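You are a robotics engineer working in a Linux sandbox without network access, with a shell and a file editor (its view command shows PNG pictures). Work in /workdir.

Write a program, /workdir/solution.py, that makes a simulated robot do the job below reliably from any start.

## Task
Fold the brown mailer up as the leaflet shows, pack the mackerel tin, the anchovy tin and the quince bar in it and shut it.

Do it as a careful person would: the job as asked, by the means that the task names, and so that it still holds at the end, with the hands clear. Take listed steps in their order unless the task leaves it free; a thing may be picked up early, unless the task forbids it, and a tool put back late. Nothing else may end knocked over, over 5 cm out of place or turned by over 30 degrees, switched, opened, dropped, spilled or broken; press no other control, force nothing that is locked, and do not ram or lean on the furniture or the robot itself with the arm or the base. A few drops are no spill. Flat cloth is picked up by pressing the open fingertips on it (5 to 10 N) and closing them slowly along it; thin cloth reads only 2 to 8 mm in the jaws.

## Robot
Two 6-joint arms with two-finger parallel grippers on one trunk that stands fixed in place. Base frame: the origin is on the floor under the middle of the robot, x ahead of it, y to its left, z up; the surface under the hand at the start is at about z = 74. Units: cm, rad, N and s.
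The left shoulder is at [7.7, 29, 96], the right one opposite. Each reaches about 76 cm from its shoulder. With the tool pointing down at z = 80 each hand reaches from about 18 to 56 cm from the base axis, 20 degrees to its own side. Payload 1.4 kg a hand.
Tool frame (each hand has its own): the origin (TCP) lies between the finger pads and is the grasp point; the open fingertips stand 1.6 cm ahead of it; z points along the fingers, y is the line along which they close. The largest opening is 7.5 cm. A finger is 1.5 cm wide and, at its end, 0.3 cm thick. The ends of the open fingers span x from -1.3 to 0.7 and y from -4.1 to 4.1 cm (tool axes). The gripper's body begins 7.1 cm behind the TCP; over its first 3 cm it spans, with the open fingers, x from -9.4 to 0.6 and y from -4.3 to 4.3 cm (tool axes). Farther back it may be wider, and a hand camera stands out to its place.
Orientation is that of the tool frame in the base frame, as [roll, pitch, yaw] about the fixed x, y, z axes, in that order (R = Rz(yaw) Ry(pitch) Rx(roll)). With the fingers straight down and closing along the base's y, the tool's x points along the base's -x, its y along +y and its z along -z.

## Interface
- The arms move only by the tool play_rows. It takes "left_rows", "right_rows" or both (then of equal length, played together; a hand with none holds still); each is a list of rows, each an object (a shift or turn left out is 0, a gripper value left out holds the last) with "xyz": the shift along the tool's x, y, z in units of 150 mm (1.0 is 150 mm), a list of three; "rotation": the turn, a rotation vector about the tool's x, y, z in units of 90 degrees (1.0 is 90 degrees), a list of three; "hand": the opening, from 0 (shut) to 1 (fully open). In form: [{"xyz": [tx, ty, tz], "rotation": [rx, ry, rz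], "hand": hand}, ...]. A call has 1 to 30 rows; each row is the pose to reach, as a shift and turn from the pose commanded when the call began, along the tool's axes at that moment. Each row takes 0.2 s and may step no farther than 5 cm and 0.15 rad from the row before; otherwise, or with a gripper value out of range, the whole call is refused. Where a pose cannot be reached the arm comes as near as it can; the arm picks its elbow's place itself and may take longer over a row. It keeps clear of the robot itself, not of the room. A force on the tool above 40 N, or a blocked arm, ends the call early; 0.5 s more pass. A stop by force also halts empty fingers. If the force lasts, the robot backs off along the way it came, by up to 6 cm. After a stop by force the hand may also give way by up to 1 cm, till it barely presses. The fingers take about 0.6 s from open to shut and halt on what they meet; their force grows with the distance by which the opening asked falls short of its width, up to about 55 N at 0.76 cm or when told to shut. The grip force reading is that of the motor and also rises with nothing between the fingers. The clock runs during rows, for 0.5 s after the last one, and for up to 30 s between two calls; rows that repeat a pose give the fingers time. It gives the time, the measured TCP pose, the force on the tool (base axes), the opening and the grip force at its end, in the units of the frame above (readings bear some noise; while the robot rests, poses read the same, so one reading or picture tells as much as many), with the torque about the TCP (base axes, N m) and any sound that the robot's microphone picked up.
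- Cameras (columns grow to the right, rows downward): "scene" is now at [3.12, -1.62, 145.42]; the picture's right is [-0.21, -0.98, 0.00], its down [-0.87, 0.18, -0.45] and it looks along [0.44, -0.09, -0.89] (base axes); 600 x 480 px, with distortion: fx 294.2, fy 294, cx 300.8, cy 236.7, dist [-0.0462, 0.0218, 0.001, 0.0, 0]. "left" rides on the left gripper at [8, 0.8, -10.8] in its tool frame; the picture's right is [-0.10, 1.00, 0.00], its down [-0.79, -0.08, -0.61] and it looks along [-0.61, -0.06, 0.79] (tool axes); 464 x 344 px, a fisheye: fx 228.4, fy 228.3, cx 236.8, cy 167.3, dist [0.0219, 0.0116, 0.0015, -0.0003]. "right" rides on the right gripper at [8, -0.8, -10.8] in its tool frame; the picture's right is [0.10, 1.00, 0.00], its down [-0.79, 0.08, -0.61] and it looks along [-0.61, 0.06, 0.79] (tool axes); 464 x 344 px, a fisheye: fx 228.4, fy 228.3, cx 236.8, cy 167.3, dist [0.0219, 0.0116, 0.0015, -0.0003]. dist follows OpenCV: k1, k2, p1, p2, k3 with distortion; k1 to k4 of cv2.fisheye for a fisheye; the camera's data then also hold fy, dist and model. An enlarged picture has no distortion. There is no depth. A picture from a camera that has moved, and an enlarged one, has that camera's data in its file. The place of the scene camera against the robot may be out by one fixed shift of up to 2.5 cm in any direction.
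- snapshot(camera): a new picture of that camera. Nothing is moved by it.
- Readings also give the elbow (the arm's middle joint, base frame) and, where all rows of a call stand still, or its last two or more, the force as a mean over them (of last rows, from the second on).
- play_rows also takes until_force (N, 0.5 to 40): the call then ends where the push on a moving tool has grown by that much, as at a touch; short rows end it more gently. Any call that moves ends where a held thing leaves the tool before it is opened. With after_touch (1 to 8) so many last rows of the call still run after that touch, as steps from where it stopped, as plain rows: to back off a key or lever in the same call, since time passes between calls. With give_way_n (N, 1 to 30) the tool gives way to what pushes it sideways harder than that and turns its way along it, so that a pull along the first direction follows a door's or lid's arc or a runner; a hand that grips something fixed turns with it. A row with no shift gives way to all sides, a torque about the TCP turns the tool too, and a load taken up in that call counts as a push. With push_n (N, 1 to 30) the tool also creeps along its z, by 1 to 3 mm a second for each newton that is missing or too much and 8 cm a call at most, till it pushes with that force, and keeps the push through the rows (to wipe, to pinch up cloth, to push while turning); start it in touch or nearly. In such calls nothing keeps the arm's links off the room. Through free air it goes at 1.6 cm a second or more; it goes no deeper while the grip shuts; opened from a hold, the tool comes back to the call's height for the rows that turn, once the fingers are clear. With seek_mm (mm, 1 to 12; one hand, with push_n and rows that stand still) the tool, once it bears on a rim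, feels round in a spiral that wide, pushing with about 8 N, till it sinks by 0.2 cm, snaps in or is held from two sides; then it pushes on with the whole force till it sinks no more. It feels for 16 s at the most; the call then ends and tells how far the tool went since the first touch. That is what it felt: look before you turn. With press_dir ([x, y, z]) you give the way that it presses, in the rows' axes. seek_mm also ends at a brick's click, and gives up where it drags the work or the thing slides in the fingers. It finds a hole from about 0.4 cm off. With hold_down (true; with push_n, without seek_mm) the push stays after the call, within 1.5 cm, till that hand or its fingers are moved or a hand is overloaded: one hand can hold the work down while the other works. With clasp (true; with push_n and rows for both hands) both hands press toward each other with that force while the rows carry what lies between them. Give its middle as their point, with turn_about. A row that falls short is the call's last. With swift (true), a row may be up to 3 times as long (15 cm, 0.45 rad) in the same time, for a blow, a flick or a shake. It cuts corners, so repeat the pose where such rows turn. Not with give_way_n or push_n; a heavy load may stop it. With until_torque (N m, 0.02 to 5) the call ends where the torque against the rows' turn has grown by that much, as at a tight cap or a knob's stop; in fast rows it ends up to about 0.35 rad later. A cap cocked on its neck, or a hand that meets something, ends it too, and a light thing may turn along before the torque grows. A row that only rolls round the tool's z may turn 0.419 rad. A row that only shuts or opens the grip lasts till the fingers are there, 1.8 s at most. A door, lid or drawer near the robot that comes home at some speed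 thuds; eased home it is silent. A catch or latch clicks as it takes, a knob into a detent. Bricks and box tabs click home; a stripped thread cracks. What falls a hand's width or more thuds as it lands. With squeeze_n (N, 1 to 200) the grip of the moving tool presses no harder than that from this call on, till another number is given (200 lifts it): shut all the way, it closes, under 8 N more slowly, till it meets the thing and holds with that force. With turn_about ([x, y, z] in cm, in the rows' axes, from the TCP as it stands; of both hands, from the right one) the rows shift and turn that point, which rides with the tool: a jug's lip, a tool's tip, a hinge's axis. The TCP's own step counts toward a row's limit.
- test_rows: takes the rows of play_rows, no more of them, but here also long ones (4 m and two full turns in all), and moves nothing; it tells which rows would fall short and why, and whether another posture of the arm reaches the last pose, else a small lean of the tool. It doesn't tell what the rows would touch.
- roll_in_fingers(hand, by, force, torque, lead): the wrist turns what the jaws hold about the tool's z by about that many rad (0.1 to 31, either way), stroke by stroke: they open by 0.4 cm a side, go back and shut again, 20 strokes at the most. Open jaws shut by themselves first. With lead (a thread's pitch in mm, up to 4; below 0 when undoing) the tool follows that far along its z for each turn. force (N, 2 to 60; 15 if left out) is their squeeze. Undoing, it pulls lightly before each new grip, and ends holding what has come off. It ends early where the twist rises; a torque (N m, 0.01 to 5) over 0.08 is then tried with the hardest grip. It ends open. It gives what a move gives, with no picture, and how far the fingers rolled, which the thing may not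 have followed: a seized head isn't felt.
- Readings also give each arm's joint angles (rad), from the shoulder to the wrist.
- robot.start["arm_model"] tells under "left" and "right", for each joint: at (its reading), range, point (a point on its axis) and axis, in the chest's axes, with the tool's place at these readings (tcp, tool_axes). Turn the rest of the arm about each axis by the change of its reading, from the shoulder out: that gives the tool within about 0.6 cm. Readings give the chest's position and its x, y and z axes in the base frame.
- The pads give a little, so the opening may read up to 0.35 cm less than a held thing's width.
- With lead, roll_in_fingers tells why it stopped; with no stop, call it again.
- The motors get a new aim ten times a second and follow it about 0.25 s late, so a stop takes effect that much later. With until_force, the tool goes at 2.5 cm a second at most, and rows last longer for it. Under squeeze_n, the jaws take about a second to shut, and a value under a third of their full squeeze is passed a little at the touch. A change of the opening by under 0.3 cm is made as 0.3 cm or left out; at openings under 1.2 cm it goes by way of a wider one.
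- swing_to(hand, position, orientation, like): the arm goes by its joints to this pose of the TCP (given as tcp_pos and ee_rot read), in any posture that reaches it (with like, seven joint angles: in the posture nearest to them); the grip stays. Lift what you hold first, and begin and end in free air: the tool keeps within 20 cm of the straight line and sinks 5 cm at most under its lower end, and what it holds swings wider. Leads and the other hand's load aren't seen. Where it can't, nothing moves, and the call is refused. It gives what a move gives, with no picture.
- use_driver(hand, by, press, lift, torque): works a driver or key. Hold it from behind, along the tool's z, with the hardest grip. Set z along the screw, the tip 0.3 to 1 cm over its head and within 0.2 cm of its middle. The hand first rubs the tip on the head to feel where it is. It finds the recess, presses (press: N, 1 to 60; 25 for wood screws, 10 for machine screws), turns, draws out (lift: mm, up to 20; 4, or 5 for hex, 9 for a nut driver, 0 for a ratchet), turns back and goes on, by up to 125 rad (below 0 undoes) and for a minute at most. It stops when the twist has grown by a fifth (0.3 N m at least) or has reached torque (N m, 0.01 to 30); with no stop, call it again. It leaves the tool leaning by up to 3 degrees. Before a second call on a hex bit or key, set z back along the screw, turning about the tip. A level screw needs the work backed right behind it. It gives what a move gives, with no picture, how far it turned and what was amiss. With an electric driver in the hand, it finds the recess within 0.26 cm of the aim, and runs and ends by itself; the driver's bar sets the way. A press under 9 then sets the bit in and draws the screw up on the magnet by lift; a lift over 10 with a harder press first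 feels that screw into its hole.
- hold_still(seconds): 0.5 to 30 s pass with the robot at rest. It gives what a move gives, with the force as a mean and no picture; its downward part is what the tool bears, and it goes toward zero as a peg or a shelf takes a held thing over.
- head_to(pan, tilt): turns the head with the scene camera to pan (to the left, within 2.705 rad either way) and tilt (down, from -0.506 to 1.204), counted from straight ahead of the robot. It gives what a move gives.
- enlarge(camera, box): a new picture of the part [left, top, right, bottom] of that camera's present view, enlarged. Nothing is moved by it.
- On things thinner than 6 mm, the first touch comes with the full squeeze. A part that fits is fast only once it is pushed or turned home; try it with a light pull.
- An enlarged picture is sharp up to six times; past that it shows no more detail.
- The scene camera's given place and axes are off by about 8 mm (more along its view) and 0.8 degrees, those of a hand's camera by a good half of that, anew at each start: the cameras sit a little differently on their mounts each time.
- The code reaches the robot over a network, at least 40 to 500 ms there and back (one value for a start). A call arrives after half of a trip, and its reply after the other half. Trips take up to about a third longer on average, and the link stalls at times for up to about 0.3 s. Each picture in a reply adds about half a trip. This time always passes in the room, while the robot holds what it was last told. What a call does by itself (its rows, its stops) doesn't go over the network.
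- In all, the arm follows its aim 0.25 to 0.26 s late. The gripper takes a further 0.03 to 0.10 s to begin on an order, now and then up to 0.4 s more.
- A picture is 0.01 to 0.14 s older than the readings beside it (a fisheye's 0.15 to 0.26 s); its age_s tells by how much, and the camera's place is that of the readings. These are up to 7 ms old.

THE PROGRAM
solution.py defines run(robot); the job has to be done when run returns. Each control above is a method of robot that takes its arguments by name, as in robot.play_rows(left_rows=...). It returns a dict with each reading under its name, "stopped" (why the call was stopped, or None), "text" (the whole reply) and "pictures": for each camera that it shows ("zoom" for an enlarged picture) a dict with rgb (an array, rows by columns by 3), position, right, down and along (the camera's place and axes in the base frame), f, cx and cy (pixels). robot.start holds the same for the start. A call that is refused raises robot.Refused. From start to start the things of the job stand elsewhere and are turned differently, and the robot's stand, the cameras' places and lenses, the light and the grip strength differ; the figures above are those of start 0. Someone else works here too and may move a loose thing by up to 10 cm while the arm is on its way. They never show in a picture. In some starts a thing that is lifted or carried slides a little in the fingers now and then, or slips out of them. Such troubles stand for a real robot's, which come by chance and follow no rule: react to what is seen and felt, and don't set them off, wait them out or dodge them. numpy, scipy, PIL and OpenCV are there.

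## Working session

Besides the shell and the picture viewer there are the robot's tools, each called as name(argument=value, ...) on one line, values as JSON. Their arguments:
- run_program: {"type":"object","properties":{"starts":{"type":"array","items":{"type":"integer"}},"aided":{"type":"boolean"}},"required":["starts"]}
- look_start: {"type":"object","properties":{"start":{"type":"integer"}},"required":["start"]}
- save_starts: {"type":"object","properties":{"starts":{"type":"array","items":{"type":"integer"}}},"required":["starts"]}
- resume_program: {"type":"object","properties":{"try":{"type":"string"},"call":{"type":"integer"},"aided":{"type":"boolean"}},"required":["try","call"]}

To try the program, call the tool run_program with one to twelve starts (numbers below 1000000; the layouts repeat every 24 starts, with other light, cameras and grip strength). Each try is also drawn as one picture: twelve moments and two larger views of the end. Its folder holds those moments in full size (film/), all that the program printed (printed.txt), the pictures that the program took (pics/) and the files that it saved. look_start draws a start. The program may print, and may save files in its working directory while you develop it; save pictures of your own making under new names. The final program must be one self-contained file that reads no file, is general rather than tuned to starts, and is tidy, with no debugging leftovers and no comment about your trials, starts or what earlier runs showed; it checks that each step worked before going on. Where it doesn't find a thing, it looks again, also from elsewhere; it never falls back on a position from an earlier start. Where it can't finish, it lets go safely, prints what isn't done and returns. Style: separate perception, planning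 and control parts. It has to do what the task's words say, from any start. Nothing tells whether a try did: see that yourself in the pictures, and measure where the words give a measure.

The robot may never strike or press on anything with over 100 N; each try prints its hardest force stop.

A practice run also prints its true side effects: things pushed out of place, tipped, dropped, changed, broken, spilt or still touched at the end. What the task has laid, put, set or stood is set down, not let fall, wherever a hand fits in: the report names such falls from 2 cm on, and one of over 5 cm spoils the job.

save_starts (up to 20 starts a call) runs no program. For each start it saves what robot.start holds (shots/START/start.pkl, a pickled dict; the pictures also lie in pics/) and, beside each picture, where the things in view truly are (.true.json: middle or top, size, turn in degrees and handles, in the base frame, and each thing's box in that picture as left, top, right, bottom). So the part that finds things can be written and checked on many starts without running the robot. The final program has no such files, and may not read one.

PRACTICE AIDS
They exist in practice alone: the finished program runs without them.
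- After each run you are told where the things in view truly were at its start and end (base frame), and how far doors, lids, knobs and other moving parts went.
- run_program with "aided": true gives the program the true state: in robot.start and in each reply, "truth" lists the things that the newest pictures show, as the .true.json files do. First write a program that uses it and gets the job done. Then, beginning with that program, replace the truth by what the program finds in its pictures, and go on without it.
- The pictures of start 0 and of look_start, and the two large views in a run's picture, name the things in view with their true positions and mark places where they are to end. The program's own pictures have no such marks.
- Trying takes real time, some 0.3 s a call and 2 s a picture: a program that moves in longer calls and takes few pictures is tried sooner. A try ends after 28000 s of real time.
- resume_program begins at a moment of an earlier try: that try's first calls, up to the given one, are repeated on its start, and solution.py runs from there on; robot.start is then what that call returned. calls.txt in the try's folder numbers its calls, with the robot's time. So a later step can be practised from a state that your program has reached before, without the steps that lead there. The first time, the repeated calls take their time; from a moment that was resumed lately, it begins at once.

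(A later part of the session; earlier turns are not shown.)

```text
truly, at the end (base frame, cm): brown mailer middle [42.2, 0.4, 74.1], turned -85.0 degrees; brown mailer left wall top middle [41.2, 10.4, 80.5], turned to 80.2 degrees (shut 90.0, open 0.0); brown mailer left outer wall middle [41.2, 10.7, 77.3], turned to 89.6 degrees (shut 90.0, open 0.0); brown mailer right wall top middle [43.1, -9.6, 80.5], turned to 80.8 degrees (shut 90.0, open 0.0); brown mailer left inner wall middle [41.3, 10.0, 77.5], turned to 99.0 degrees (shut 90.0, open 0.0); brown mailer left lid wing middle [41.3, 9.4, 77.9], turned to 95.2 degrees (shut 90.0, open 0.0); brown mailer right outer wall middle [43.1, -9.9, 77.3], turned to 89.6 degrees (shut 90.0, open 0.0); brown mailer right inner wall middle [43.1, -9.2, 77.5], turned to 98.5 degrees (shut 90.0, open 0.0); brown mailer right lid wing middle [43.0, -8.2, 77.9], turned to 103.3 degrees (shut 90.0, open 0.0)
truly, parts that move: brown mailer left lid wing turns from 90 (shut) to 0 (open) degrees: 0 at the start, 0 to 172 on the way, 95.2 at the end; brown mailer left back ear turns from 90 (shut) to 0 (open) degrees: 0 at the start, -33.6 to 172 on the way, 89.6 at the end; brown mailer left inner wall turns from 90 (shut) to 0 (open) degrees: 0 at the start, 0 to 109.5 on the way, 99 at the end; brown mailer lid turns from 90 (shut) to 0 (open) degrees: 0 at the start, -9.1 to 91.1 on the way, 91.1 at the end; brown mailer tuck flap turns from 90 (shut) to 0 (open) degrees: -0 at the start, -2.1 to 123.7 on the way, 88.5 at the end; brown mailer left wall top turns from 90 (shut) to 0 (open) degrees: 0 at the start, 0 to 99.4 on the way, 80.2 at the end; brown mailer left outer wall turns from 90 (shut) to 0 (open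) degrees: 0 at the start, 0 to 90.4 on the way, 89.6 at the end; brown mailer left front ear turns from 90 (shut) to 0 (open) degrees: -0 at the start, -31.9 to 171 on the way, 89.6 at the end
476 The mailer is folded, packed and shut.

start 38: the program ran to its end; ended at 1023 s after 429 calls; force stops 0; side effects: none; picture: runs/089_start38/film.png
truly, at the start (base frame, cm): brown mailer middle [39.9, 8.4, 74.1], turned -51.0 degrees; mackerel tin middle [51.2, 43.2, 75.0], turned -78.0 degrees; brown mailer inside top [40.2, 8.7, 74.3], turned -51.0 degrees; anchovy tin middle [35.6, 39.2, 74.9], turned 57.0 degrees; quince bar middle [42.0, -26.9, 74.9], turned -54.0 degrees; brown mailer front wall middle [32.5, 2.4, 74.1], turned to 0.0 degrees (shut 90.0, open 0.0); brown mailer right front ear middle [40.6, -7.5, 74.1], turned to -0.0 degrees (shut 90.0, open 0.0); brown mailer left front ear middle [24.4, 12.4, 74.1], turned to -0.0 degrees (shut 90.0, open 0.0); brown mailer left inner wall middle [27.0, 24.2, 74.1], turned to 0.0 degrees (shut 90.0, open 0.0); brown mailer left wall top middle [29.1, 21.6, 74.1], turned to 0.0 degrees (shut 90.0, open 0.0); brown mailer left outer wall middle [31.3, 18.9, 74.1], turned to 0.0 degrees (shut 90.0, open 0.0); brown mailer right outer wall middle [48.4, -2.1, 74.1], turned to 0.0 degrees (shut 90.0, open 0.0); brown mailer left back ear middle [39.1, 24.3, 74.1], turned to 0.0 degrees (shut 90.0, open 0.0); brown mailer right wall top middle [50.6, -4.8, 74.1], turned to 0.0 degrees (shut 90.0, open 0.0); brown mailer right inner wall middle [52.7, -7.4, 74.1], turned to 0.0 degrees (shut 90.0, open 0.0); brown mailer left lid wing middle [47.4, 29.4, 74.1], turned to 0.0 degrees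 (shut 90.0, open 0.0)
truly, at the end (base frame, cm): brown mailer middle [40.1, 3.1, 74.1], turned -88.0 degrees; mackerel tin middle [51.2, 43.2, 75.0], turned -78.0 degrees; brown mailer inside top [40.5, 3.1, 74.3], turned -88.0 degrees; anchovy tin middle [38.3, 43.8, 74.9], turned 25.0 degrees; quince bar middle [44.4, -38.7, 74.9], turned -13.0 degrees; brown mailer left inner wall middle [39.3, 23.5, 74.2], turned to 0.3 degrees (shut 90.0, open 0.0); brown mailer left wall top middle [39.4, 20.0, 74.2], turned to 0.4 degrees (shut 90.0, open 0.0); brown mailer left lid wing middle [47.4, 14.9, 86.7], turned to -0.1 degrees (shut 90.0, open 0.0); brown mailer left front ear middle [35.9, 13.0, 77.4], turned to 87.4 degrees (shut 90.0, open 0.0); brown mailer left outer wall middle [39.5, 16.6, 74.2], turned to 0.2 degrees (shut 90.0, open 0.0); brown mailer left back ear middle [43.5, 13.3, 77.5], turned to 88.6 degrees (shut 90.0, open 0.0); brown mailer right wall top middle [40.6, -11.2, 79.5], turned to 36.6 degrees (shut 90.0, open 0.0); brown mailer right inner wall middle [40.5, -8.2, 80.8], turned to 72.0 degrees (shut 90.0, open 0.0); brown mailer right outer wall middle [40.6, -9.2, 76.6], turned to 51.8 degrees (shut 90.0, open 0.0); brown mailer right front ear middle [36.7, -7.1, 77.4], turned to 89.4 degrees (shut 90.0, open 0.0); brown mailer right lid wing middle [48.4, -8.2, 86.7], turned to -1.4 degrees (shut 90.0, open 0.0)
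truly, parts that move: brown mailer front wall turns from 90 (shut) to 0 (open) degrees: 0 at the start, 0 to 150.2 on the way, 85.3 at the end; brown mailer right front ear turns from 90 (shut) to 0 (open) degrees: -0 at the start, -31.6 to 172 on the way, 89.4 at the end; brown mailer left front ear turns from 90 (shut) to 0 (open) degrees: -0 at the start, -31.6 to 171.3 on the way, 87.4 at the end; brown mailer left inner wall turns from 90 (shut) to 0 (open) degrees: 0 at the start, 0 to 0.3 on the way, 0.3 at the end; brown mailer left wall top turns from 90 (shut) to 0 (open) degrees: 0 at the start, 0 to 0.5 on the way, 0.4 at the end; brown mailer left outer wall turns from 90 (shut) to 0 (open) degrees: 0 at the start, 0 to 4.6 on the way, 0.2 at the end; brown mailer right outer wall turns from 90 (shut) to 0 (open) degrees: 0 at the start, -0.1 to 90.4 on the way, 51.8 at the end; brown mailer left back ear turns from 90 (shut) to 0 (open) degrees: 0 at the start, -24.5 to 172 on the way, 88.6 at the end
424 Stopped: could not lock the right wall. Not done: folding the mailer, packing the goods, shutting the lid.

start 39: the program ran to its end; ended at 863 s after 496 calls; force stops 1, the hardest at 40 N; side effects: none; picture: runs/089_start39/film.png
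truly, at the start (base frame, cm): brown mailer middle [39.9, 6.1, 74.1], turned -94.0 degrees; mackerel tin middle [35.8, 42.4, 75.0], turned 137.0 degrees; brown mailer inside top [40.3, 6.1, 74.3], turned -94.0 degrees; anchovy tin middle [52.7, 38.8, 74.9], turned -65.0 degrees; quince bar middle [59.5, -16.2, 74.9], turned 51.0 degrees; brown mailer left front ear middle [31.3, 19.6, 74.1], turned to -0.0 degrees (shut 90.0, open 0.0); brown mailer left inner wall middle [41.2, 26.5, 74.1], turned to 0.0 degrees (shut 90.0, open 0.0); brown mailer right front ear middle [29.6, -6.1, 74.1], turned to -0.0 degrees (shut 90.0, open 0.0); brown mailer left wall top middle [41.0, 23.1, 74.1], turned to 0.0 degrees (shut 90.0, open 0.0); brown mailer left outer wall middle [40.7, 19.6, 74.1], turned to 0.0 degrees (shut 90.0, open 0.0); brown mailer front wall middle [30.4, 6.8, 74.1], turned to 0.0 degrees (shut 90.0, open 0.0); brown mailer right outer wall middle [39.0, -7.3, 74.1], turned to 0.0 degrees (shut 90.0, open 0.0); brown mailer right wall top middle [38.8, -10.8, 74.1], turned to 0.0 degrees (shut 90.0, open 0.0); brown mailer right inner wall middle [38.5, -14.2, 74.1], turned to 0.0 degrees (shut 90.0, open 0.0); brown mailer left back ear middle [50.1, 18.4, 74.1], turned to 0.0 degrees (shut 90.0, open 0.0); brown mailer right back ear middle [48.4, -7.3, 74.1], turned to 0.0 degrees (shut 90.0, open 0.0)
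truly, at the end (base frame, cm): brown mailer middle [53.6, -3.2, 74.1], turned -51.0 degrees; mackerel tin middle [51.2, -0.4, 75.3], turned -147.0 degrees; anchovy tin middle [55.9, -5.7, 75.2], turned 39.0 degrees; quince bar middle [52.1, -0.5, 77.2], turned 40.0 degrees; brown mailer tuck flap middle [48.6, -7.3, 88.9], turned to -1.8 degrees (shut 90.0, open 0.0); brown mailer front wall middle [48.6, -7.2, 77.3], turned to 90.0 degrees (shut 90.0, open 0.0); brown mailer left wall top middle [47.4, 4.6, 80.5], turned to 80.3 degrees (shut 90.0, open 0.0)
truly, parts that move: brown mailer left front ear turns from 90 (shut) to 0 (open) degrees: -0 at the start, -30 to 172 on the way, 89.6 at the end; brown mailer left inner wall turns from 90 (shut) to 0 (open) degrees: 0 at the start, 0 to 109.8 on the way, 99 at the end; brown mailer right front ear turns from 90 (shut) to 0 (open) degrees: -0 at the start, -30 to 172 on the way, 89.6 at the end; brown mailer left wall top turns from 90 (shut) to 0 (open) degrees: 0 at the start, 0 to 99.3 on the way, 80.3 at the end; brown mailer left outer wall turns from 90 (shut) to 0 (open) degrees: 0 at the start, 0 to 90.4 on the way, 89.6 at the end; brown mailer front wall turns from 90 (shut) to 0 (open) degrees: 0 at the start, 0 to 149.7 on the way, 90 at the end; brown mailer right outer wall turns from 90 (shut) to 0 (open) degrees: 0 at the start, 0 to 90.4 on the way, 89.6 at the end; brown mailer right wall top turns from 90 (shut) to 0 (open) degrees: 0 at the start, 0 to 98.3 on the way, 81.5 at the end
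164 Trying to raise the back wall: stopped in row 7 (left hand): the force on the tool passed its limit at 40 N (the readings are from after the stop); the commanded pose is now the measured one.
464 Trying to shut the lid: the right hand cannot reach [ 50.9 -15.8  87.3].
465 While backing off: the right hand cannot reach [ 52.7 -25.   85.4]
465 While backing off: the right hand cannot reach [ 54.7 -35.   89.4]
475 Trying to shut the lid: the right hand cannot reach [ 56.  -19.5  84.1].
485 Trying to shut the lid: the right hand cannot reach [ 57.3 -20.4  84.1].
494 Stopped: could not shut the lid. Not done: shutting the lid.

start 41: the program ran to its end; ended at 702 s after 403 calls; force stops 0; side effects: none; picture: runs/089_start41/film.png
truly, at the start (base frame, cm): brown mailer middle [39.4, -6.4, 74.1], turned -131.0 degrees; brown mailer inside top [39.7, -6.7, 74.3], turned -131.0 degrees; anchovy tin middle [37.1, 20.5, 74.9], turned 46.0 degrees; quince bar middle [51.3, -39.5, 74.9], turned -132.0 degrees; brown mailer left front ear middle [40.7, 9.5, 74.1], turned to -0.0 degrees (shut 90.0, open 0.0); brown mailer front wall middle [32.2, -0.1, 74.1], turned to 0.0 degrees (shut 90.0, open 0.0); brown mailer right front ear middle [23.8, -9.9, 74.1], turned to -0.0 degrees (shut 90.0, open 0.0); brown mailer right outer wall middle [30.5, -16.6, 74.1], turned to 0.0 degrees (shut 90.0, open 0.0); brown mailer left outer wall middle [48.2, 3.8, 74.1], turned to 0.0 degrees (shut 90.0, open 0.0); brown mailer right wall top middle [28.2, -19.2, 74.1], turned to 0.0 degrees (shut 90.0, open 0.0); brown mailer left wall top middle [50.5, 6.4, 74.1], turned to 0.0 degrees (shut 90.0, open 0.0); brown mailer right inner wall middle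 [25.9, -21.8, 74.1], turned to 0.0 degrees (shut 90.0, open 0.0); brown mailer left inner wall middle [52.8, 9.0, 74.1], turned to 0.0 degrees (shut 90.0, open 0.0); brown mailer right back ear middle [38.0, -22.3, 74.1], turned to 0.0 degrees (shut 90.0, open 0.0); brown mailer back wall middle [46.6, -12.7, 74.1], turned to -0.0 degrees (shut 90.0, open 0.0); brown mailer left back ear middle [54.9, -2.9, 74.1], turned to 0.0 degrees (shut 90.0, open 0.0)
truly, at the end (base frame, cm): brown mailer middle [40.1, 0.8, 74.1], turned -91.0 degrees; mackerel tin middle [69.2, 30.4, 75.0], turned -154.0 degrees; brown mailer inside top [40.5, 0.8, 74.3], turned -91.0 degrees; anchovy tin middle [47.4, 41.7, 74.9], turned 14.0 degrees; quince bar middle [51.3, -39.5, 74.9], turned -132.0 degrees; brown mailer right lid wing middle [46.5, -10.8, 86.8], turned to 0.1 degrees (shut 90.0, open 0.0); brown mailer left lid wing middle [46.9, 12.3, 86.8], turned to 0.1 degrees (shut 90.0, open 0.0); brown mailer left wall top middle [40.3, 10.8, 80.5], turned to 80.1 degrees (shut 90.0, open 0.0); brown mailer right wall top middle [40.0, -9.2, 80.5], turned to 80.6 degrees (shut 90.0, open 0.0); brown mailer left outer wall middle [40.3, 11.2, 77.3], turned to 89.6 degrees (shut 90.0, open 0.0); brown mailer right outer wall middle [40.0, -9.5, 77.3], turned to 89.6 degrees (shut 90.0, open 0.0); brown mailer left inner wall middle [40.3, 10.5, 77.5], turned to 99.1 degrees (shut 90.0, open 0.0); brown mailer right inner wall middle [40.0, -8.8, 77.5], turned to 98.7 degrees (shut 90.0, open 0.0)
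truly, parts that move: brown mailer left front ear turns from 90 (shut) to 0 (open) degrees: -0 at the start, -28.7 to 172 on the way, 89.6 at the end; brown mailer front wall turns from 90 (shut) to 0 (open) degrees: 0 at the start, 0 to 149.3 on the way, 89.9 at the end; brown mailer right front ear turns from 90 (shut) to 0 (open) degrees: -0 at the start, -28.7 to 172 on the way, 89.6 at the end; brown mailer right outer wall turns from 90 (shut) to 0 (open) degrees: 0 at the start, 0 to 90.4 on the way, 89.6 at the end; brown mailer left outer wall turns from 90 (shut) to 0 (open) degrees: 0 at the start, 0 to 90.4 on the way, 89.6 at the end; brown mailer right wall top turns from 90 (shut) to 0 (open) degrees: 0 at the start, 0 to 99.2 on the way, 80.6 at the end; brown mailer left wall top turns from 90 (shut) to 0 (open) degrees: 0 at the start, 0 to 99.3 on the way, 80.1 at the end; brown mailer right inner wall turns from 90 (shut) to 0 (open) degrees: 0 at the start, 0 to 109.1 on the way, 98.7 at the end
272 Trying to pack the mackerel tin: the camera does not show the table.
275 While backing off: the left hand cannot reach [48.4 71.3 97.3]
282 Trying to pack the mackerel tin: the camera does not show the table.
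293 Trying to pack the mackerel tin: the camera does not show the table.
304 Trying to pack the mackerel tin: the camera does not show the table.
315 Trying to pack the mackerel tin: the camera does not show the table.
326 Trying to pack the mackerel tin: the camera does not show the table.
337 Trying to pack the mackerel tin: the camera does not show the table.
348 Trying to pack the mackerel tin: the camera does not show the table.
359 Trying to pack the mackerel tin: the camera does not show the table.
370 Trying to pack the mackerel tin: the camera does not show the table.
381 Trying to pack the mackerel tin: the camera does not show the table.
392 Trying to pack the mackerel tin: the camera does not show the table.
401 Stopped: could not pack the mackerel tin. Not done: packing the goods, shutting the lid.

start 43: the program ran to its end; ended at 830 s after 410 calls; force stops 0; side effects: none; picture: runs/089_start43/film.png
truly, at the start (base frame, cm): brown mailer middle [40.8, -2.8, 74.1], turned -115.0 degrees; mackerel tin middle [36.1, 35.2, 75.0], turned 35.0 degrees; brown mailer inside top [41.1, -3.0, 74.3], turned -115.0 degrees; anchovy tin middle [54.4, 22.8, 74.9], turned -69.0 degrees; quince bar middle [51.5, -41.7, 74.9], turned -101.0 degrees; brown mailer right front ear middle [26.8, -10.6, 74.1], turned to -0.0 degrees (shut 90.0, open 0.0); brown mailer right outer wall middle [35.1, -15.1, 74.1], turned to 0.0 degrees (shut 90.0, open 0.0); brown mailer right wall top middle [33.7, -18.2, 74.1], turned to 0.0 degrees (shut 90.0, open 0.0); brown mailer right inner wall middle [32.3, -21.3, 74.1], turned to 0.0 degrees (shut 90.0, open 0.0); brown mailer front wall middle [32.1, 1.2, 74.1], turned to 0.0 degrees (shut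 90.0, open 0.0); brown mailer right back ear middle [44.0, -18.4, 74.1], turned to 0.0 degrees (shut 90.0, open 0.0); brown mailer left front ear middle [37.6, 12.8, 74.1], turned to -0.0 degrees (shut 90.0, open 0.0); brown mailer back wall middle [49.5, -6.8, 74.1], turned to -0.0 degrees (shut 90.0, open 0.0); brown mailer left outer wall middle [46.4, 9.5, 74.1], turned to 0.0 degrees (shut 90.0, open 0.0); brown mailer left wall top middle [47.8, 12.6, 74.1], turned to 0.0 degrees (shut 90.0, open 0.0); brown mailer right lid wing middle [53.3, -21.2, 74.1], turned to 0.0 degrees (shut 90.0, open 0.0)
truly, at the end (base frame, cm): brown mailer left wall top middle [41.2, 10.5, 80.5], turned to 80.4 degrees (shut 90.0, open 0.0); brown mailer left outer wall middle [41.2, 10.8, 77.3], turned to 89.6 degrees (shut 90.0, open 0.0); brown mailer right wall top middle [43.1, -9.4, 80.5], turned to 81.1 degrees (shut 90.0, open 0.0); brown mailer left inner wall middle [41.3, 10.1, 77.5], turned to 98.9 degrees (shut 90.0, open 0.0); brown mailer left lid wing middle [41.3, 9.5, 77.9], turned to 95.6 degrees (shut 90.0, open 0.0); brown mailer right outer wall middle [43.1, -9.8, 77.3], turned to 89.6 degrees (shut 90.0, open 0.0); brown mailer right inner wall middle [43.0, -9.1, 77.5], turned to 98.1 degrees (shut 90.0, open 0.0); brown mailer right lid wing middle [42.9, -8.1, 77.9], turned to 103.3 degrees (shut 90.0, open 0.0)
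truly, parts that move: brown mailer right front ear turns from 90 (shut) to 0 (open) degrees: -0 at the start, -29.9 to 171.9 on the way, 89.6 at the end; brown mailer right outer wall turns from 90 (shut) to 0 (open) degrees: 0 at the start, 0 to 90.4 on the way, 89.6 at the end; brown mailer right wall top turns from 90 (shut) to 0 (open) degrees: 0 at the start, 0 to 99.3 on the way, 81.1 at the end; brown mailer right inner wall turns from 90 (shut) to 0 (open) degrees: 0 at the start, 0 to 109.4 on the way, 98.1 at the end; brown mailer front wall turns from 90 (shut) to 0 (open) degrees: 0 at the start, 0 to 149.7 on the way, 89.2 at the end; brown mailer right back ear turns from 90 (shut) to 0 (open) degrees: 0 at the start, -32.3 to 171.4 on the way, 89.6 at the end; brown mailer left front ear turns from 90 (shut) to 0 (open) degrees: -0 at the start, -29.9 to 171.7 on the way, 89.6 at the end; brown mailer back wall turns from 90 (shut) to 0 (open) degrees: -0 at the start, -0 to 150.5 on the way, 91.1 at the end
410 The mailer is folded, packed and shut.

start 44: the program ran to its end; ended at 621 s after 369 calls; force stops 0; side effects: none; picture: runs/089_start44/film.png
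truly, at the start (base frame, cm): brown mailer middle [37.6, 6.3, 74.1], turned -111.0 degrees; mackerel tin middle [41.3, 43.1, 75.0], turned 139.0 degrees; brown mailer inside top [37.9, 6.1, 74.3], turned -111.0 degrees; anchovy tin middle [30.6, 32.0, 74.9], turned -8.0 degrees; quince bar middle [54.0, -20.5, 74.9], turned -65.0 degrees; brown mailer left front ear middle [33.5, 21.7, 74.1], turned to -0.0 degrees (shut 90.0, open 0.0); brown mailer left outer wall middle [42.5, 18.9, 74.1], turned to 0.0 degrees (shut 90.0, open 0.0); brown mailer left wall top middle [43.8, 22.1, 74.1], turned to 0.0 degrees (shut 90.0, open 0.0); brown mailer left inner wall middle [45.0, 25.3, 74.1], turned to 0.0 degrees (shut 90.0, open 0.0); brown mailer right front ear middle [24.1, -2.2, 74.1], turned to -0.0 degrees (shut 90.0, open 0.0); brown mailer front wall middle [28.7, 9.8, 74.1], turned to 0.0 degrees (shut 90.0, open 0.0); brown mailer right outer wall middle [32.6, -6.3, 74.1], turned to -0.0 degrees (shut 90.0, open 0.0); brown mailer right wall top middle [31.4, -9.5, 74.1], turned to 0.0 degrees (shut 90.0, open 0.0); brown mailer right inner wall middle [30.1, -12.7, 74.1], turned to 0.0 degrees (shut 90.0, open 0.0); brown mailer right back ear middle [41.6, -9.1, 74.1], turned to 0.0 degrees (shut 90.0, open 0.0); brown mailer left back ear middle [51.0, 14.8, 74.1], turned to 0.0 degrees (shut 90.0, open 0.0)
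truly, at the end (base frame, cm): brown mailer middle [40.3, 0.3, 74.1], turned -93.0 degrees; mackerel tin middle [41.3, 43.1, 75.0], turned 139.0 degrees; brown mailer inside top [40.7, 0.3, 74.3], turned -93.0 degrees; anchovy tin middle [40.0, 45.3, 76.9], turned 26.0 degrees; quince bar middle [49.5, -38.0, 74.9], turned -12.0 degrees; brown mailer right lid wing middle [46.2, -11.6, 86.8], turned to 0.4 degrees (shut 90.0, open 0.0); brown mailer right wall top middle [39.8, -9.7, 80.5], turned to 80.2 degrees (shut 90.0, open 0.0); brown mailer left lid wing middle [47.4, 11.5, 86.8], turned to 0.1 degrees (shut 90.0, open 0.0); brown mailer left wall top middle [40.7, 10.3, 80.5], turned to 80.8 degrees (shut 90.0, open 0.0); brown mailer left front ear middle [37.2, 10.5, 77.2], turned to 89.6 degrees (shut 90.0, open 0.0); brown mailer right front ear middle [36.3, -9.5, 77.2], turned to 89.6 degrees (shut 90.0, open 0.0); brown mailer right outer wall middle [39.8, -10.0, 77.3], turned to 89.6 degrees (shut 90.0, open 0.0); brown mailer left outer wall middle [40.8, 10.6, 77.3], turned to 89.6 degrees (shut 90.0, open 0.0); brown mailer right inner wall middle [39.8, -9.3, 77.5], turned to 99.1 degrees (shut 90.0, open 0.0); brown mailer left inner wall middle [40.7, 9.9, 77.5], turned to 98.5 degrees (shut 90.0, open 0.0); brown mailer right back ear middle [43.3, -9.9, 77.2], turned to 89.6 degrees (shut 90.0, open 0.0)
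truly, parts that move: brown mailer left front ear turns from 90 (shut) to 0 (open) degrees: -0 at the start, -29.6 to 172 on the way, 89.6 at the end; brown mailer left outer wall turns from 90 (shut) to 0 (open) degrees: 0 at the start, 0 to 90.4 on the way, 89.6 at the end; brown mailer left wall top turns from 90 (shut) to 0 (open) degrees: 0 at the start, 0 to 99.2 on the way, 80.8 at the end; brown mailer left inner wall turns from 90 (shut) to 0 (open) degrees: 0 at the start, 0 to 105.2 on the way, 98.5 at the end; brown mailer right front ear turns from 90 (shut) to 0 (open) degrees: -0 at the start, -29.6 to 172 on the way, 89.6 at the end; brown mailer front wall turns from 90 (shut) to 0 (open) degrees: 0 at the start, 0 to 149.6 on the way, 90 at the end; brown mailer right outer wall turns from 90 (shut) to 0 (open) degrees: -0 at the start, -0 to 90.4 on the way, 89.6 at the end; brown mailer right wall top turns from 90 (shut) to 0 (open) degrees: 0 at the start, -0.1 to 99.2 on the way, 80.2 at the end
155 Trying to raise the front wall: the left fingers stand 0.0 cm apart, which does not fit the front wall.
295 Trying to pack the mackerel tin: the left hand cannot reach [72.3 76.4 80. ].
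301 Trying to pack the mackerel tin: the left hand cannot reach [72.3 76.4 80. ].
307 Trying to pack the mackerel tin: the left hand cannot reach [72.3 76.4 80. ].
313 Trying to pack the mackerel tin: the left hand cannot reach [72.3 76.4 80. ].
319 Trying to pack the mackerel tin: the left hand cannot reach [72.3 76.4 80. ].
325 Trying to pack the mackerel tin: the left hand cannot reach [72.3 76.4 80. ].
331 Trying to pack the mackerel tin: the left hand cannot reach [72.3 76.6 80. ].
337 Trying to pack the mackerel tin: the left hand cannot reach [72.3 76.4 80. ].
343 Trying to pack the mackerel tin: the left hand cannot reach [72.3 76.4 80. ].
349 Trying to pack the mackerel tin: the left hand cannot reach [72.3 76.4 80. ].
355 Trying to pack the mackerel tin: the left hand cannot reach [72.3 76.4 80. ].
361 Trying to pack the mackerel tin: the left hand cannot reach [72.3 76.4 80. ].
367 Stopped: could not pack the mackerel tin. Not done: packing the goods, shutting the lid.

start 45: the program ran to its end; ended at 679 s after 388 calls; force stops 0; side effects: none; picture: runs/089_start45/film.png
truly, at the start (base frame, cm): brown mailer middle [39.4, 12.7, 74.1], turned -90.0 degrees; mackerel tin middle [54.9, 34.2, 75.0], turned 148.0 degrees; brown mailer inside top [39.8, 12.7, 74.3], turned -90.0 degrees; anchovy tin middle [41.9, 44.9, 74.9], turned -150.0 degrees; quince bar middle [54.9, -18.5, 74.9], turned 168.0 degrees; brown mailer right front ear middle [29.8, -0.1, 74.1], turned to -0.0 degrees (shut 90.0, open 0.0); brown mailer left front ear middle [30.0, 25.6, 74.1], turned to -0.0 degrees (shut 90.0, open 0.0); brown mailer left inner wall middle [39.5, 33.1, 74.1], turned to 0.0 degrees (shut 90.0, open 0.0); brown mailer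 left wall top middle [39.5, 29.7, 74.1], turned to 0.0 degrees (shut 90.0, open 0.0); brown mailer left outer wall middle [39.5, 26.2, 74.1], turned to 0.0 degrees (shut 90.0, open 0.0); brown mailer right outer wall middle [39.3, -0.8, 74.1], turned to 0.0 degrees (shut 90.0, open 0.0); brown mailer right wall top middle [39.2, -4.3, 74.1], turned to 0.0 degrees (shut 90.0, open 0.0); brown mailer front wall middle [29.8, 12.8, 74.1], turned to 0.0 degrees (shut 90.0, open 0.0); brown mailer right inner wall middle [39.2, -7.7, 74.1], turned to 0.0 degrees (shut 90.0, open 0.0); brown mailer left back ear middle [48.9, 25.5, 74.1], turned to 0.0 degrees (shut 90.0, open 0.0); brown mailer right back ear middle [48.7, -0.2, 74.1], turned to 0.0 degrees (shut 90.0, open 0.0)
truly, at the end (base frame, cm): brown mailer middle [42.4, -0.3, 74.1], turned -87.0 degrees; brown mailer left wall top middle [41.9, 9.7, 80.5], turned to 80.7 degrees (shut 90.0, open 0.0); brown mailer right wall top middle [43.0, -10.3, 80.5], turned to 80.5 degrees (shut 90.0, open 0.0); brown mailer left outer wall middle [41.9, 10.1, 77.3], turned to 89.6 degrees (shut 90.0, open 0.0); brown mailer right outer wall middle [43.0, -10.6, 77.3], turned to 89.6 degrees (shut 90.0, open 0.0); brown mailer left inner wall middle [41.9, 9.4, 77.5], turned to 98.6 degrees (shut 90.0, open 0.0); brown mailer right inner wall middle [42.9, -9.9, 77.5], turned to 98.7 degrees (shut 90.0, open 0.0); brown mailer left lid wing middle [42.0, 8.7, 77.9], turned to 95.4 degrees (shut 90.0, open 0.0); brown mailer right lid wing middle [42.9, -8.9, 77.9], turned to 103.3 degrees (shut 90.0, open 0.0)
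truly, parts that move: brown mailer right front ear turns from 90 (shut) to 0 (open) degrees: -0 at the start, -31.1 to 172 on the way, 89.6 at the end; brown mailer left front ear turns from 90 (shut) to 0 (open) degrees: -0 at the start, -31.1 to 172 on the way, 89.6 at the end; brown mailer left inner wall turns from 90 (shut) to 0 (open) degrees: 0 at the start, 0 to 108.1 on the way, 98.6 at the end; brown mailer left wall top turns from 90 (shut) to 0 (open) degrees: 0 at the start, 0 to 99.2 on the way, 80.7 at the end; brown mailer left outer wall turns from 90 (shut) to 0 (open) degrees: 0 at the start, 0 to 90.4 on the way, 89.6 at the end; brown mailer right outer wall turns from 90 (shut) to 0 (open) degrees: 0 at the start, 0 to 90.4 on the way, 89.6 at the end; brown mailer right wall top turns from 90 (shut) to 0 (open) degrees: 0 at the start, 0 to 99.2 on the way, 80.5 at the end; brown mailer front wall turns from 90 (shut) to 0 (open) degrees: 0 at the start, 0 to 150.1 on the way, 89.2 at the end
388 The mailer is folded, packed and shut.

start 46: the program ran to its end; ended at 911 s after 634 calls; force stops 0; side effects: none; picture: runs/089_start46/film.png
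truly, at the start (base frame, cm): brown mailer middle [35.3, 8.9, 74.1], turned -97.0 degrees; mackerel tin middle [56.8, 31.5, 75.0], turned 109.0 degrees; brown mailer inside top [35.7, 8.8, 74.3], turned -97.0 degrees; anchovy tin middle [44.9, 49.8, 74.9], turned -91.0 degrees; quince bar middle [38.5, -35.3, 74.9], turned -4.0 degrees; brown mailer right front ear middle [24.5, -2.8, 74.1], turned to -0.0 degrees (shut 90.0, open 0.0); brown mailer left wall top middle [37.3, 25.7, 74.1], turned to 0.0 degrees (shut 90.0, open 0.0); brown mailer left outer wall middle [36.9, 22.3, 74.1], turned to 0.0 degrees (shut 90.0, open 0.0); brown mailer right outer wall middle [33.8, -4.6, 74.1], turned to 0.0 degrees (shut 90.0, open 0.0); brown mailer left inner wall middle [37.7, 29.1, 74.1], turned to 0.0 degrees (shut 90.0, open 0.0); brown mailer right wall top middle [33.4, -8.0, 74.1], turned to 0.0 degrees (shut 90.0, open 0.0); brown mailer left front ear middle [27.5, 22.7, 74.1], turned to -0.0 degrees (shut 90.0, open 0.0); brown mailer right inner wall middle [33.0, -11.4, 74.1], turned to 0.0 degrees (shut 90.0, open 0.0); brown mailer left back ear middle [46.2, 20.5, 74.1], turned to 0.0 degrees (shut 90.0, open 0.0); brown mailer front wall middle [25.9, 9.9, 74.1], turned to 0.0 degrees (shut 90.0, open 0.0); brown mailer right back ear middle [43.2, -5.0, 74.1], turned to 0.0 degrees (shut 90.0, open 0.0)
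truly, at the end (base frame, cm): brown mailer middle [35.3, 8.9, 74.1], turned -97.0 degrees; mackerel tin middle [50.3, 38.6, 75.0], turned -164.0 degrees; brown mailer inside top [35.7, 8.8, 74.3], turned -97.0 degrees; anchovy tin middle [44.9, 49.8, 74.9], turned -91.0 degrees; quince bar middle [38.5, -41.0, 74.9], turned -21.0 degrees; brown mailer left inner wall middle [37.7, 29.1, 74.1], turned to 0.0 degrees (shut 90.0, open 0.0); brown mailer left wall top middle [37.3, 25.7, 74.1], turned to 0.0 degrees (shut 90.0, open 0.0); brown mailer left front ear middle [27.5, 22.7, 74.1], turned to -0.0 degrees (shut 90.0, open 0.0); brown mailer left outer wall middle [36.9, 22.3, 74.1], turned to 0.0 degrees (shut 90.0, open 0.0); brown mailer left back ear middle [46.2, 20.5, 74.1], turned to 0.0 degrees (shut 90.0, open 0.0); brown mailer right inner wall middle [33.0, -11.4, 74.1], turned to 0.0 degrees (shut 90.0, open 0.0); brown mailer front wall middle [25.9, 9.9, 74.1], turned to 0.0 degrees (shut 90.0, open 0.0); brown mailer right wall top middle [33.4, -8.0, 74.1], turned to 0.0 degrees (shut 90.0, open 0.0); brown mailer left lid wing middle [55.6, 18.1, 74.1], turned to 0.0 degrees (shut 90.0, open 0.0); brown mailer right outer wall middle [33.8, -4.6, 74.1], turned to 0.0 degrees (shut 90.0, open 0.0); brown mailer back wall middle [44.8, 7.8, 74.1], turned to -0.0 degrees (shut 90.0, open 0.0)
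truly, parts that move: brown mailer right front ear turns from 90 (shut) to 0 (open) degrees: -0 at the start, -0 to -0 on the way, -0 at the end; brown mailer left wall top turns from 90 (shut) to 0 (open) degrees: 0 at the start, 0 to 0 on the way, 0 at the end; brown mailer left outer wall turns from 90 (shut) to 0 (open) degrees: 0 at the start, 0 to 0 on the way, 0 at the end; brown mailer right outer wall turns from 90 (shut) to 0 (open) degrees: 0 at the start, 0 to 0 on the way, 0 at the end; brown mailer left inner wall turns from 90 (shut) to 0 (open) degrees: 0 at the start, 0 to 0 on the way, 0 at the end; brown mailer right wall top turns from 90 (shut) to 0 (open) degrees: 0 at the start, 0 to 0 on the way, 0 at the end; brown mailer left front ear turns from 90 (shut) to 0 (open) degrees: -0 at the start, -0 to -0 on the way, -0 at the end; brown mailer right inner wall turns from 90 (shut) to 0 (open) degrees: 0 at the start, 0 to 0 on the way, 0 at the end
632 Stopped: could not lay the blank ready. Not done: laying out the work, folding the mailer, packing the goods, shutting the lid.

start 52: the program ran to its end; ended at 813 s after 451 calls; force stops 0; side effects: none; picture: runs/089_start52/film.png
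truly, at the start (base frame, cm): brown mailer middle [41.0, 2.1, 74.1], turned -90.0 degrees; mackerel tin middle [31.1, 48.3, 75.0], turned -151.0 degrees; brown mailer inside top [41.4, 2.1, 74.3], turned -90.0 degrees; anchovy tin middle [63.3, 25.9, 74.9], turned 11.0 degrees; quince bar middle [45.6, -37.4, 74.9], turned 110.0 degrees; brown mailer right front ear middle [31.6, -10.7, 74.1], turned to -0.0 degrees (shut 90.0, open 0.0); brown mailer left front ear middle [31.7, 15.0, 74.1], turned to -0.0 degrees (shut 90.0, open 0.0); brown mailer left inner wall middle [41.1, 22.5, 74.1], turned to 0.0 degrees (shut 90.0, open 0.0); brown mailer left wall top middle [41.1, 19.1, 74.1], turned to 0.0 degrees (shut 90.0, open 0.0); brown mailer right outer wall middle [41.0, -11.4, 74.1], turned to 0.0 degrees (shut 90.0, open 0.0); brown mailer left outer wall middle [41.1, 15.6, 74.1], turned to 0.0 degrees (shut 90.0, open 0.0); brown mailer front wall middle [31.5, 2.1, 74.1], turned to 0.0 degrees (shut 90.0, open 0.0); brown mailer right wall top middle [41.0, -14.9, 74.1], turned to 0.0 degrees (shut 90.0, open 0.0); brown mailer right inner wall middle [41.0, -18.3, 74.1], turned to 0.0 degrees (shut 90.0, open 0.0); brown mailer right back ear middle [50.4, -10.8, 74.1], turned to 0.0 degrees (shut 90.0, open 0.0); brown mailer left back ear middle [50.5, 14.9, 74.1], turned to 0.0 degrees (shut 90.0, open 0.0)
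truly, at the end (base frame, cm): brown mailer middle [42.3, 0.1, 74.1], turned -85.0 degrees; brown mailer left wall top middle [41.4, 10.1, 80.5], turned to 81.6 degrees (shut 90.0, open 0.0); brown mailer right wall top middle [43.1, -9.9, 80.5], turned to 81.2 degrees (shut 90.0, open 0.0); brown mailer left outer wall middle [41.4, 10.4, 77.3], turned to 89.6 degrees (shut 90.0, open 0.0); brown mailer left inner wall middle [41.4, 9.7, 77.4], turned to 97.7 degrees (shut 90.0, open 0.0); brown mailer left lid wing middle [41.5, 9.0, 77.9], turned to 95.5 degrees (shut 90.0, open 0.0); brown mailer right outer wall middle [43.2, -10.2, 77.3], turned to 89.6 degrees (shut 90.0, open 0.0); brown mailer right inner wall middle [43.1, -9.5, 77.5], turned to 98.1 degrees (shut 90.0, open 0.0); brown mailer right lid wing middle [43.0, -8.5, 77.9], turned to 103.3 degrees (shut 90.0, open 0.0)
truly, parts that move: brown mailer right front ear turns from 90 (shut) to 0 (open) degrees: -0 at the start, -29.8 to 172 on the way, 89.6 at the end; brown mailer left front ear turns from 90 (shut) to 0 (open) degrees: -0 at the start, -29.8 to 171.7 on the way, 89.6 at the end; brown mailer left inner wall turns from 90 (shut) to 0 (open) degrees: 0 at the start, 0 to 101.2 on the way, 97.7 at the end; brown mailer left wall top turns from 90 (shut) to 0 (open) degrees: 0 at the start, 0 to 98.7 on the way, 81.6 at the end; brown mailer right outer wall turns from 90 (shut) to 0 (open) degrees: 0 at the start, 0 to 90.4 on the way, 89.6 at the end; brown mailer left outer wall turns from 90 (shut) to 0 (open) degrees: 0 at the start, 0 to 90.4 on the way, 89.6 at the end; brown mailer front wall turns from 90 (shut) to 0 (open) degrees: 0 at the start, 0 to 149.7 on the way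, 89.2 at the end; brown mailer right wall top turns from 90 (shut) to 0 (open) degrees: 0 at the start, 0 to 99 on the way, 81.2 at the end
74 Trying to lay the blank ready: the anchovy tin is no longer where it was seen.
451 The mailer is folded, packed and shut.

start 53: the program ran to its end; ended at 761 s after 512 calls; force stops 0; side effects: none; picture: runs/089_start53/film.png
truly, at the start (base frame, cm): brown mailer middle [39.7, -11.9, 74.1], turned -98.0 degrees; mackerel tin middle [59.6, 15.2, 75.0], turned -54.0 degrees; brown mailer inside top [40.1, -11.9, 74.3], turned -98.0 degrees; anchovy tin middle [41.6, 21.6, 74.9], turned -57.0 degrees; quince bar middle [48.9, -50.0, 74.9], turned 161.0 degrees; brown mailer right wall top middle [37.4, -28.7, 74.1], turned to 0.0 degrees (shut 90.0, open 0.0); brown mailer right outer wall middle [37.9, -25.2, 74.1], turned to 0.0 degrees (shut 90.0, open 0.0); brown mailer left front ear middle [32.2, 2.2, 74.1], turned to -0.0 degrees (shut 90.0, open 0.0); brown mailer right inner wall middle [36.9, -32.1, 74.1], turned to 0.0 degrees (shut 90.0, open 0.0); brown mailer right front ear middle [28.6, -23.3, 74.1], turned to -0.0 degrees (shut 90.0, open 0.0); brown mailer right back ear middle [47.3, -25.9, 74.1], turned to 0.0 degrees (shut 90.0, open 0.0); brown mailer front wall middle [30.3, -10.6, 74.1], turned to 0.0 degrees (shut 90.0, open 0.0); brown mailer left outer wall middle [41.6, 1.5, 74.1], turned to 0.0 degrees (shut 90.0, open 0.0); brown mailer left wall top middle [42.1, 4.9, 74.1], turned to 0.0 degrees (shut 90.0, open 0.0); brown mailer left inner wall middle [42.6, 8.3, 74.1], turned to 0.0 degrees (shut 90.0, open 0.0); brown mailer back wall middle [49.2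, -13.2, 74.1], turned to -0.0 degrees (shut 90.0, open 0.0)
truly, at the end (base frame, cm): brown mailer middle [41.4, -0.5, 74.1], turned -91.0 degrees; mackerel tin middle [38.2, 48.9, 75.0], turned 32.0 degrees; brown mailer inside top [41.8, -0.5, 74.3], turned -91.0 degrees; anchovy tin middle [47.7, 40.5, 74.9], turned 17.0 degrees; quince bar middle [48.9, -50.0, 74.9], turned 161.0 degrees; brown mailer right lid wing middle [47.7, -12.2, 86.8], turned to 0.4 degrees (shut 90.0, open 0.0); brown mailer left lid wing middle [48.2, 10.9, 86.8], turned to 0.0 degrees (shut 90.0, open 0.0); brown mailer left wall top middle [41.6, 9.5, 80.5], turned to 81.0 degrees (shut 90.0, open 0.0); brown mailer right wall top middle [41.2, -10.5, 80.5], turned to 80.1 degrees (shut 90.0, open 0.0); brown mailer left outer wall middle [41.6, 9.8, 77.3], turned to 89.6 degrees (shut 90.0, open 0.0); brown mailer right outer wall middle [41.2, -10.9, 77.3], turned to 89.6 degrees (shut 90.0, open 0.0); brown mailer left inner wall middle [41.6, 9.1, 77.5], turned to 98.2 degrees (shut 90.0, open 0.0); brown mailer right inner wall middle [41.2, -10.2, 77.5], turned to 99.2 degrees (shut 90.0, open 0.0)
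truly, parts that move: brown mailer right wall top turns from 90 (shut) to 0 (open) degrees: 0 at the start, 0 to 98.8 on the way, 80.1 at the end; brown mailer right outer wall turns from 90 (shut) to 0 (open) degrees: 0 at the start, 0 to 90.4 on the way, 89.6 at the end; brown mailer left front ear turns from 90 (shut) to 0 (open) degrees: -0 at the start, -30.4 to 172 on the way, 89.6 at the end; brown mailer right inner wall turns from 90 (shut) to 0 (open) degrees: 0 at the start, 0 to 109.8 on the way, 99.2 at the end; brown mailer right front ear turns from 90 (shut) to 0 (open) degrees: -0 at the start, -30.4 to 172 on the way, 89.6 at the end; brown mailer right back ear turns from 90 (shut) to 0 (open) degrees: 0 at the start, -30.7 to 172 on the way, 89.6 at the end; brown mailer front wall turns from 90 (shut) to 0 (open) degrees: 0 at the start, 0 to 149.9 on the way, 90.1 at the end; brown mailer left outer wall turns from 90 (shut) to 0 (open) degrees: 0 at the start, 0 to 90.4 on the way, 89.6 at the end
318 Trying to pack the mackerel tin: the mackerel tin is no longer where it was seen.
321 While backing off: the left hand cannot reach [47.8 65.5 97.5]
331 Trying to pack the mackerel tin: the mackerel tin is no longer where it was seen.
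349 Trying to pack the mackerel tin: the mackerel tin is no longer where it was seen.
352 While backing off: the left hand cannot reach [47.9 65.6 97.4]
366 Trying to pack the mackerel tin: the mackerel tin is no longer where it was seen.
369 While backing off: the left hand cannot reach [47.6 65.6 97.6]
383 Trying to pack the mackerel tin: the mackerel tin is no longer where it was seen.
386 While backing off: the left hand cannot reach [47.6 65.7 97.5]
400 Trying to pack the mackerel tin: the mackerel tin is no longer where it was seen.
403 While backing off: the left hand cannot reach [47.4 65.7 97.4]
417 Trying to pack the mackerel tin: the mackerel tin is no longer where it was seen.
420 While backing off: the left hand cannot reach [47.9 65.5 97.5]
434 Trying to pack the mackerel tin: the mackerel tin is no longer where it was seen.
437 While backing off: the left hand cannot reach [47.9 65.5 97.3]
451 Trying to pack the mackerel tin: the mackerel tin is no longer where it was seen.
454 While backing off: the left hand cannot reach [47.6 65.5 97.7]
468 Trying to pack the mackerel tin: the mackerel tin is no longer where it was seen.
471 While backing off: the left hand cannot reach [47.9 65.5 97.6]
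485 Trying to pack the mackerel tin: the mackerel tin is no longer where it was seen.
488 While backing off: the left hand cannot reach [47.3 65.3 97.5]
502 Trying to pack the mackerel tin: the mackerel tin is no longer where it was seen.
505 While backing off: the left hand cannot reach [47.6 65.6 97.2]
510 Stopped: could not pack the mackerel tin. Not done: packing the goods, shutting the lid.
```

```bash
cd /workdir
for s in 32 38; do echo "--- $s"; awk '/== raise the back/{p=1} /== turn/{p=0} /== lift the right/{p=1} /leave_side/{if(p)exit} p' runs/089_start$s/log.txt | grep -E "=[-0-9]|seen" | sed -E 's/ d[-0-9.,]+//g; s/\|[lr] [-0-9.]+,[-0-9.]+,/z/g;s/ +/ /g' | tr '\n' ';' | cut -c1-1900; echo; done
```

```text
--- 32
145 reach_under_lid0 B=21 z4.7 ;149 hold_base2 F=61 lfe=-8 z0.0 ; seen F=93;151 fold_back_wall0 B=76 Ld=8 z15.8 ;152 fold_back_wall1 B=135 Ld=-9 z4.5 ;153 fold_back_wall2 box 37.2,7.1,-180 F=67 B=138 Ld=-0 lbe=-5 rbe=-5 z8.1 ;154 fold_back_wall3 B=150 lbe=-32 rbe=-32 z3.0 ;155 fold_back_wall4 B=86 lbe=-17 rbe=-17 z7.5 ;198 grip_front2 F=89 z3.5 w0.24 ;201 lift_side1 box 39.6,0.6,-90 z2.5 t12 F=85 lo=4 z7.0 w0.24 ;203 lift_side3 box 39.7,0.6,-91 F=89 lo=1 ro=10 rt=6 ri=5 z3.5 w0.24 ;204 lift_side4 rt=1 ri=1 z11.6 ;209 right_wall2 B=92 z5.2 w2.89 ;210 right_wall3 B=80 z9.9 w4.49 ;212 turn_side_over1 ro=88 rt=6 ri=5 z9.9 ;213 turn_side_over2 rbe=91 rt=26 ri=13 z9.9 w1.5 z3.5 w0.24 ;214 turn_side_over3 rbe=97 rt=72 ri=26 z6.2 w6.63 z3.4 w0.24 ;215 roll_side_down0 rbe=90 rt=63 ri=90 z2.0 w3.26 ;217 roll_side_down1 B=83 ri=114 z1.3 w1.12 ;221 lock_side0 ri=117 z1.6 w0.85 ;223 lock_side2 rt=60 ri=114 z1.7 w1.46 ;224 lock_side0 ri=119 z1.6 w0.85 ;228 lock_side1 rt=64 ri=115 z0.0 w0.92 ;229 lock_side2 box 39.9,0.7,-90 z0.1 t2 rt=58 z1.5 w1.63 ;230 lock_side0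 box 39.9,0.7,-90 ri=120 z1.3 w0.88 ;231 lock_side1 rt=61 z0.7 w0.88 ;232 lock_side2 rt=59 ri=114 z1.5 w1.6 ;237 right_wall2 F=86 lbe=92 z5.3 w2.79 ;238 right_wall3 box 40.5,1.2,-92 F=82 lbe=88 z9.7 w4.49 ;239 rest0 B=86 z20.1 w4.49 ;241 grip_front1 box 40.1,1.3,-90 F=86 z3.6 w0.2 ;242 grip_front2 F=88 z3.3 w0.2 ;243 lock_side0 ri=119 z1.7 w0.85 ;245 lock_side2 ri=113 z1.8 w1.56 ;246 lock_side0 rt=63 ri=117 z1.7 w0.88 ;248 lock_side2 rt=60 ri=112 z1.9 w1.56 ;249 lock_side0 rt=63 ri=117 z1.8 w0.88 ;251 lock_side2 rt=59 ri=113 z1.9 w1.6 ;252 lock_side0 rt=62 ri=118 z1.8 w0.88 ;254 lock_side2 rt=59 ri=112 z1.9 w1.6 ;

--- 38
180 reach_under_lid0 B=18 z4.6 ;184 hold_base2 box 37.6,6.8,180 F=62 lfe=-8 rfe=-8 z0.1 ; seen y=7.6;186 fold_back_wall0 B=75 Ld=10 z15.7 ;187 fold_back_wall1 B=134 Ld=-8 z4.1 ;188 fold_back_wall2 box 37.6,7.3,-180 F=67 Ld=-0 z8.1 ;189 fold_back_wall3 B=148 lbe=-24 rbe=-24 z2.4 ;190 fold_back_wall4 box 37.4,7.7,180 B=84 lbe=-11 rbe=-11 z7.8 ;233 grip_front2 F=89 z3.6 w0.22 ;236 lift_side1 box 39.5,0.3,-88 z2.5 t12 F=85 lo=4 z7.0 w0.22 ;238 lift_side3 box 39.8,0.1,-89 F=89 lo=1 ro=11 rt=6 ri=6 z3.6 w0.22 ;239 lift_side4 rt=1 ri=1 z11.7 ;244 right_wall2 B=91 rbe=91 z5.0 w2.84 ;245 right_wall3 B=80 rbe=88 z9.9 w4.44 ;247 turn_side_over1 ro=88 rt=6 ri=5 z9.9 ;248 turn_side_over2 rbe=91 rt=26 ri=13 z9.8 w1.5 z3.6 w0.22 ;249 turn_side_over3 rbe=97 rt=72 ri=26 z6.1 w6.62 z3.5 w0.22 ;250 roll_side_down0 rbe=92 rt=63 ri=89 z2.0 w3.38 ;252 roll_side_down1 B=83 ri=114 z1.3 w1.12 ;255 lock_side2 rt=60 z1.5 w1.64 ;256 lock_side0 ri=118 z1.3 w0.84 ;258 lock_side2 ri=113 z1.6 w1.58 ;259 lock_side0 ri=118 z1.4 w0.86 ;261 lock_side2 ri=113 z1.7 w1.6 ;262 lock_side0 ri=119 z1.6 w0.84 ;264 lock_side2 ri=115 z1.8 w1.46 ;265 lock_side0 ri=120 z1.7 w0.84 ;267 lock_side2 ri=115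 z1.9 w1.46 ;272 right_wall2 F=86 B=91 lbe=95 z5.7 w2.9 ;273 right_wall3 lbe=89 z9.7 w4.5 ;277 grip_front2 F=89 z3.4 w0.2 ;278 lock_side0 ri=120 z1.9 w0.88 ;279 lock_side1 rt=64 ri=116 z-0.1 w0.9 ;280 lock_side2 box 39.9,0.9,-89 z0.2 t2 B=87 rt=58 z1.8 w1.62 ;281 lock_side0 ri=120 z1.7 w0.86 ;282 lock_side1 box 39.9,0.9,-89 rt=62 z0.7 w0.88 ;283 lock_side2 ri=113 z1.7 w1.6 ;284 lock_side0 ri=116 z1.6 w0.86 ;285 lock_side1 rt=65 z0.8 w0.86 ;286 lock_side2 rt=60 ri=112 z1.9 w1.6 ;287 lock_side0 rt=63 ri=117 z1.7 w0.86 ;289 lock_side2 rt=60 ri=112 z2.0 w1.6 ;
```

```bash
cd /workdir && for r in runs/089_*; do printf "${r##*t} "; awk '/== raise the back/{p=1} /roll_side_down0/{p=0} {if(p&&match($0,/ B=[0-9]+/)&&$1!="seen"&&$2!~/reach|wall[012]$/||p&&$2=="right_wall2"&&match($0,/ B=[0-9]+/)){printf "%s:%s ",substr($2,length($2)-3),substr($0,RSTART+3,RLENGTH-3)} if(p&&$2=="turn_side_over3"&&match($0,/rt=[0-9]+/))printf "%s",substr($0,RSTART,RLENGTH)} /== fold the right/{printf "| "}' $r/log.txt | cut -c1-200; echo; done; dev/lg 089_start32 158 197 | sed 's/ d[-0-9.,]*//' | tr '\n' ';' | cut -c1-1800
```

```text
32 all3:150 all4:86 box0:81 ear1:74 | ear1:63 all2:92 all3:80 rt=72

35 all3:150 all4:86 box0:81 box0:77 ear1:74 | ear1:62 all2:92 all3:87 rt=89

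36 all3:151 all4:87 box0:80 box0:76 ear1:72 | ear1:63 all2:92 all3:88 rt=91

38 all3:148 all4:84 box0:76 box0:72 ear1:64 | ear1:60 all2:91 all3:80 rt=72

39 box0:16 all3:152 all4:88 ont2:86 box0:79 ear1:74 | ear1:63 all2:92 all3:85 rt=88

41 all3:151 all4:87 box0:79 box0:76 | ear1:64 all2:92 all3:88 rt=90

43 all3:150 all4:87 box0:76 ear1:70 | ear1:62 ear2:64 all2:92 all3:88 rt=89

44 all3:150 all4:87 box0:77 ear1:69 | ear1:60 ear2:63 all2:92 all3:88 rt=88

45 all3:150 all4:86 box0:78 box0:75 | ear1:63 all2:92 all3:87 rt=88

46 
52 all3:150 all4:87 box0:77 box0:74 ear1:69 | ear1:61 ear2:65 all2:92 all3:86 rt=87

53 all3:150 all4:86 box0:79 box0:75 | ear1:63 all2:92 all3:85 rt=90

160 grip_front2 F=83 |l 2.8,-6.9,3.9 w0.24;161 slide_box0 box 39.4,2.6,-120 B=81 |l 2.8,-6.9,3.9 w0.24;162 let_go0 |l 2.8,-8.2,11.9 w3.37;165 grip_front0 |r 2.5,-7.1,4.0 w3.81;168 slide_box0 box 39.2,0.0,-91 |r 2.7,-6.7,3.7 w0.24;169 let_go0 |r 3.9,-7.5,11.9 w3.33;== fold the left ears in (call 171, 251s);173 press1 |r 4.9,-2.0,0.2;174 fold_ear0 |l -12.4,11.0,3.3;175 fold_ear1 B=74 lbe=172 |l -6.4,6.4,3.1;176 fold_ear2 lbe=88 |l -14.2,0.9,7.4;178 fold_ear1 F=72 lfe=170 |l -6.4,-6.1,2.5;179 fold_ear2 lfe=87 |l -14.3,-1.1,7.4;== fold the right ears in (call 183, 285s);185 press1 |l -5.4,-2.2,0.3;186 fold_ear0 |r 11.8,11.3,3.3;187 fold_ear1 B=63 rbe=170 |r 5.6,7.0,3.3;188 fold_ear2 rbe=87 |r 13.6,1.1,7.4;190 fold_ear1 rfe=172 |r 5.9,-6.4,2.5;191 fold_ear2 rfe=89 |r 13.6,-1.7,7.5;== lift the right wall (call 195, 318s);197 grip_front1 box 39.5,0.0,-91 |l -3.4,-7.4,3.5 w0.24;
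```

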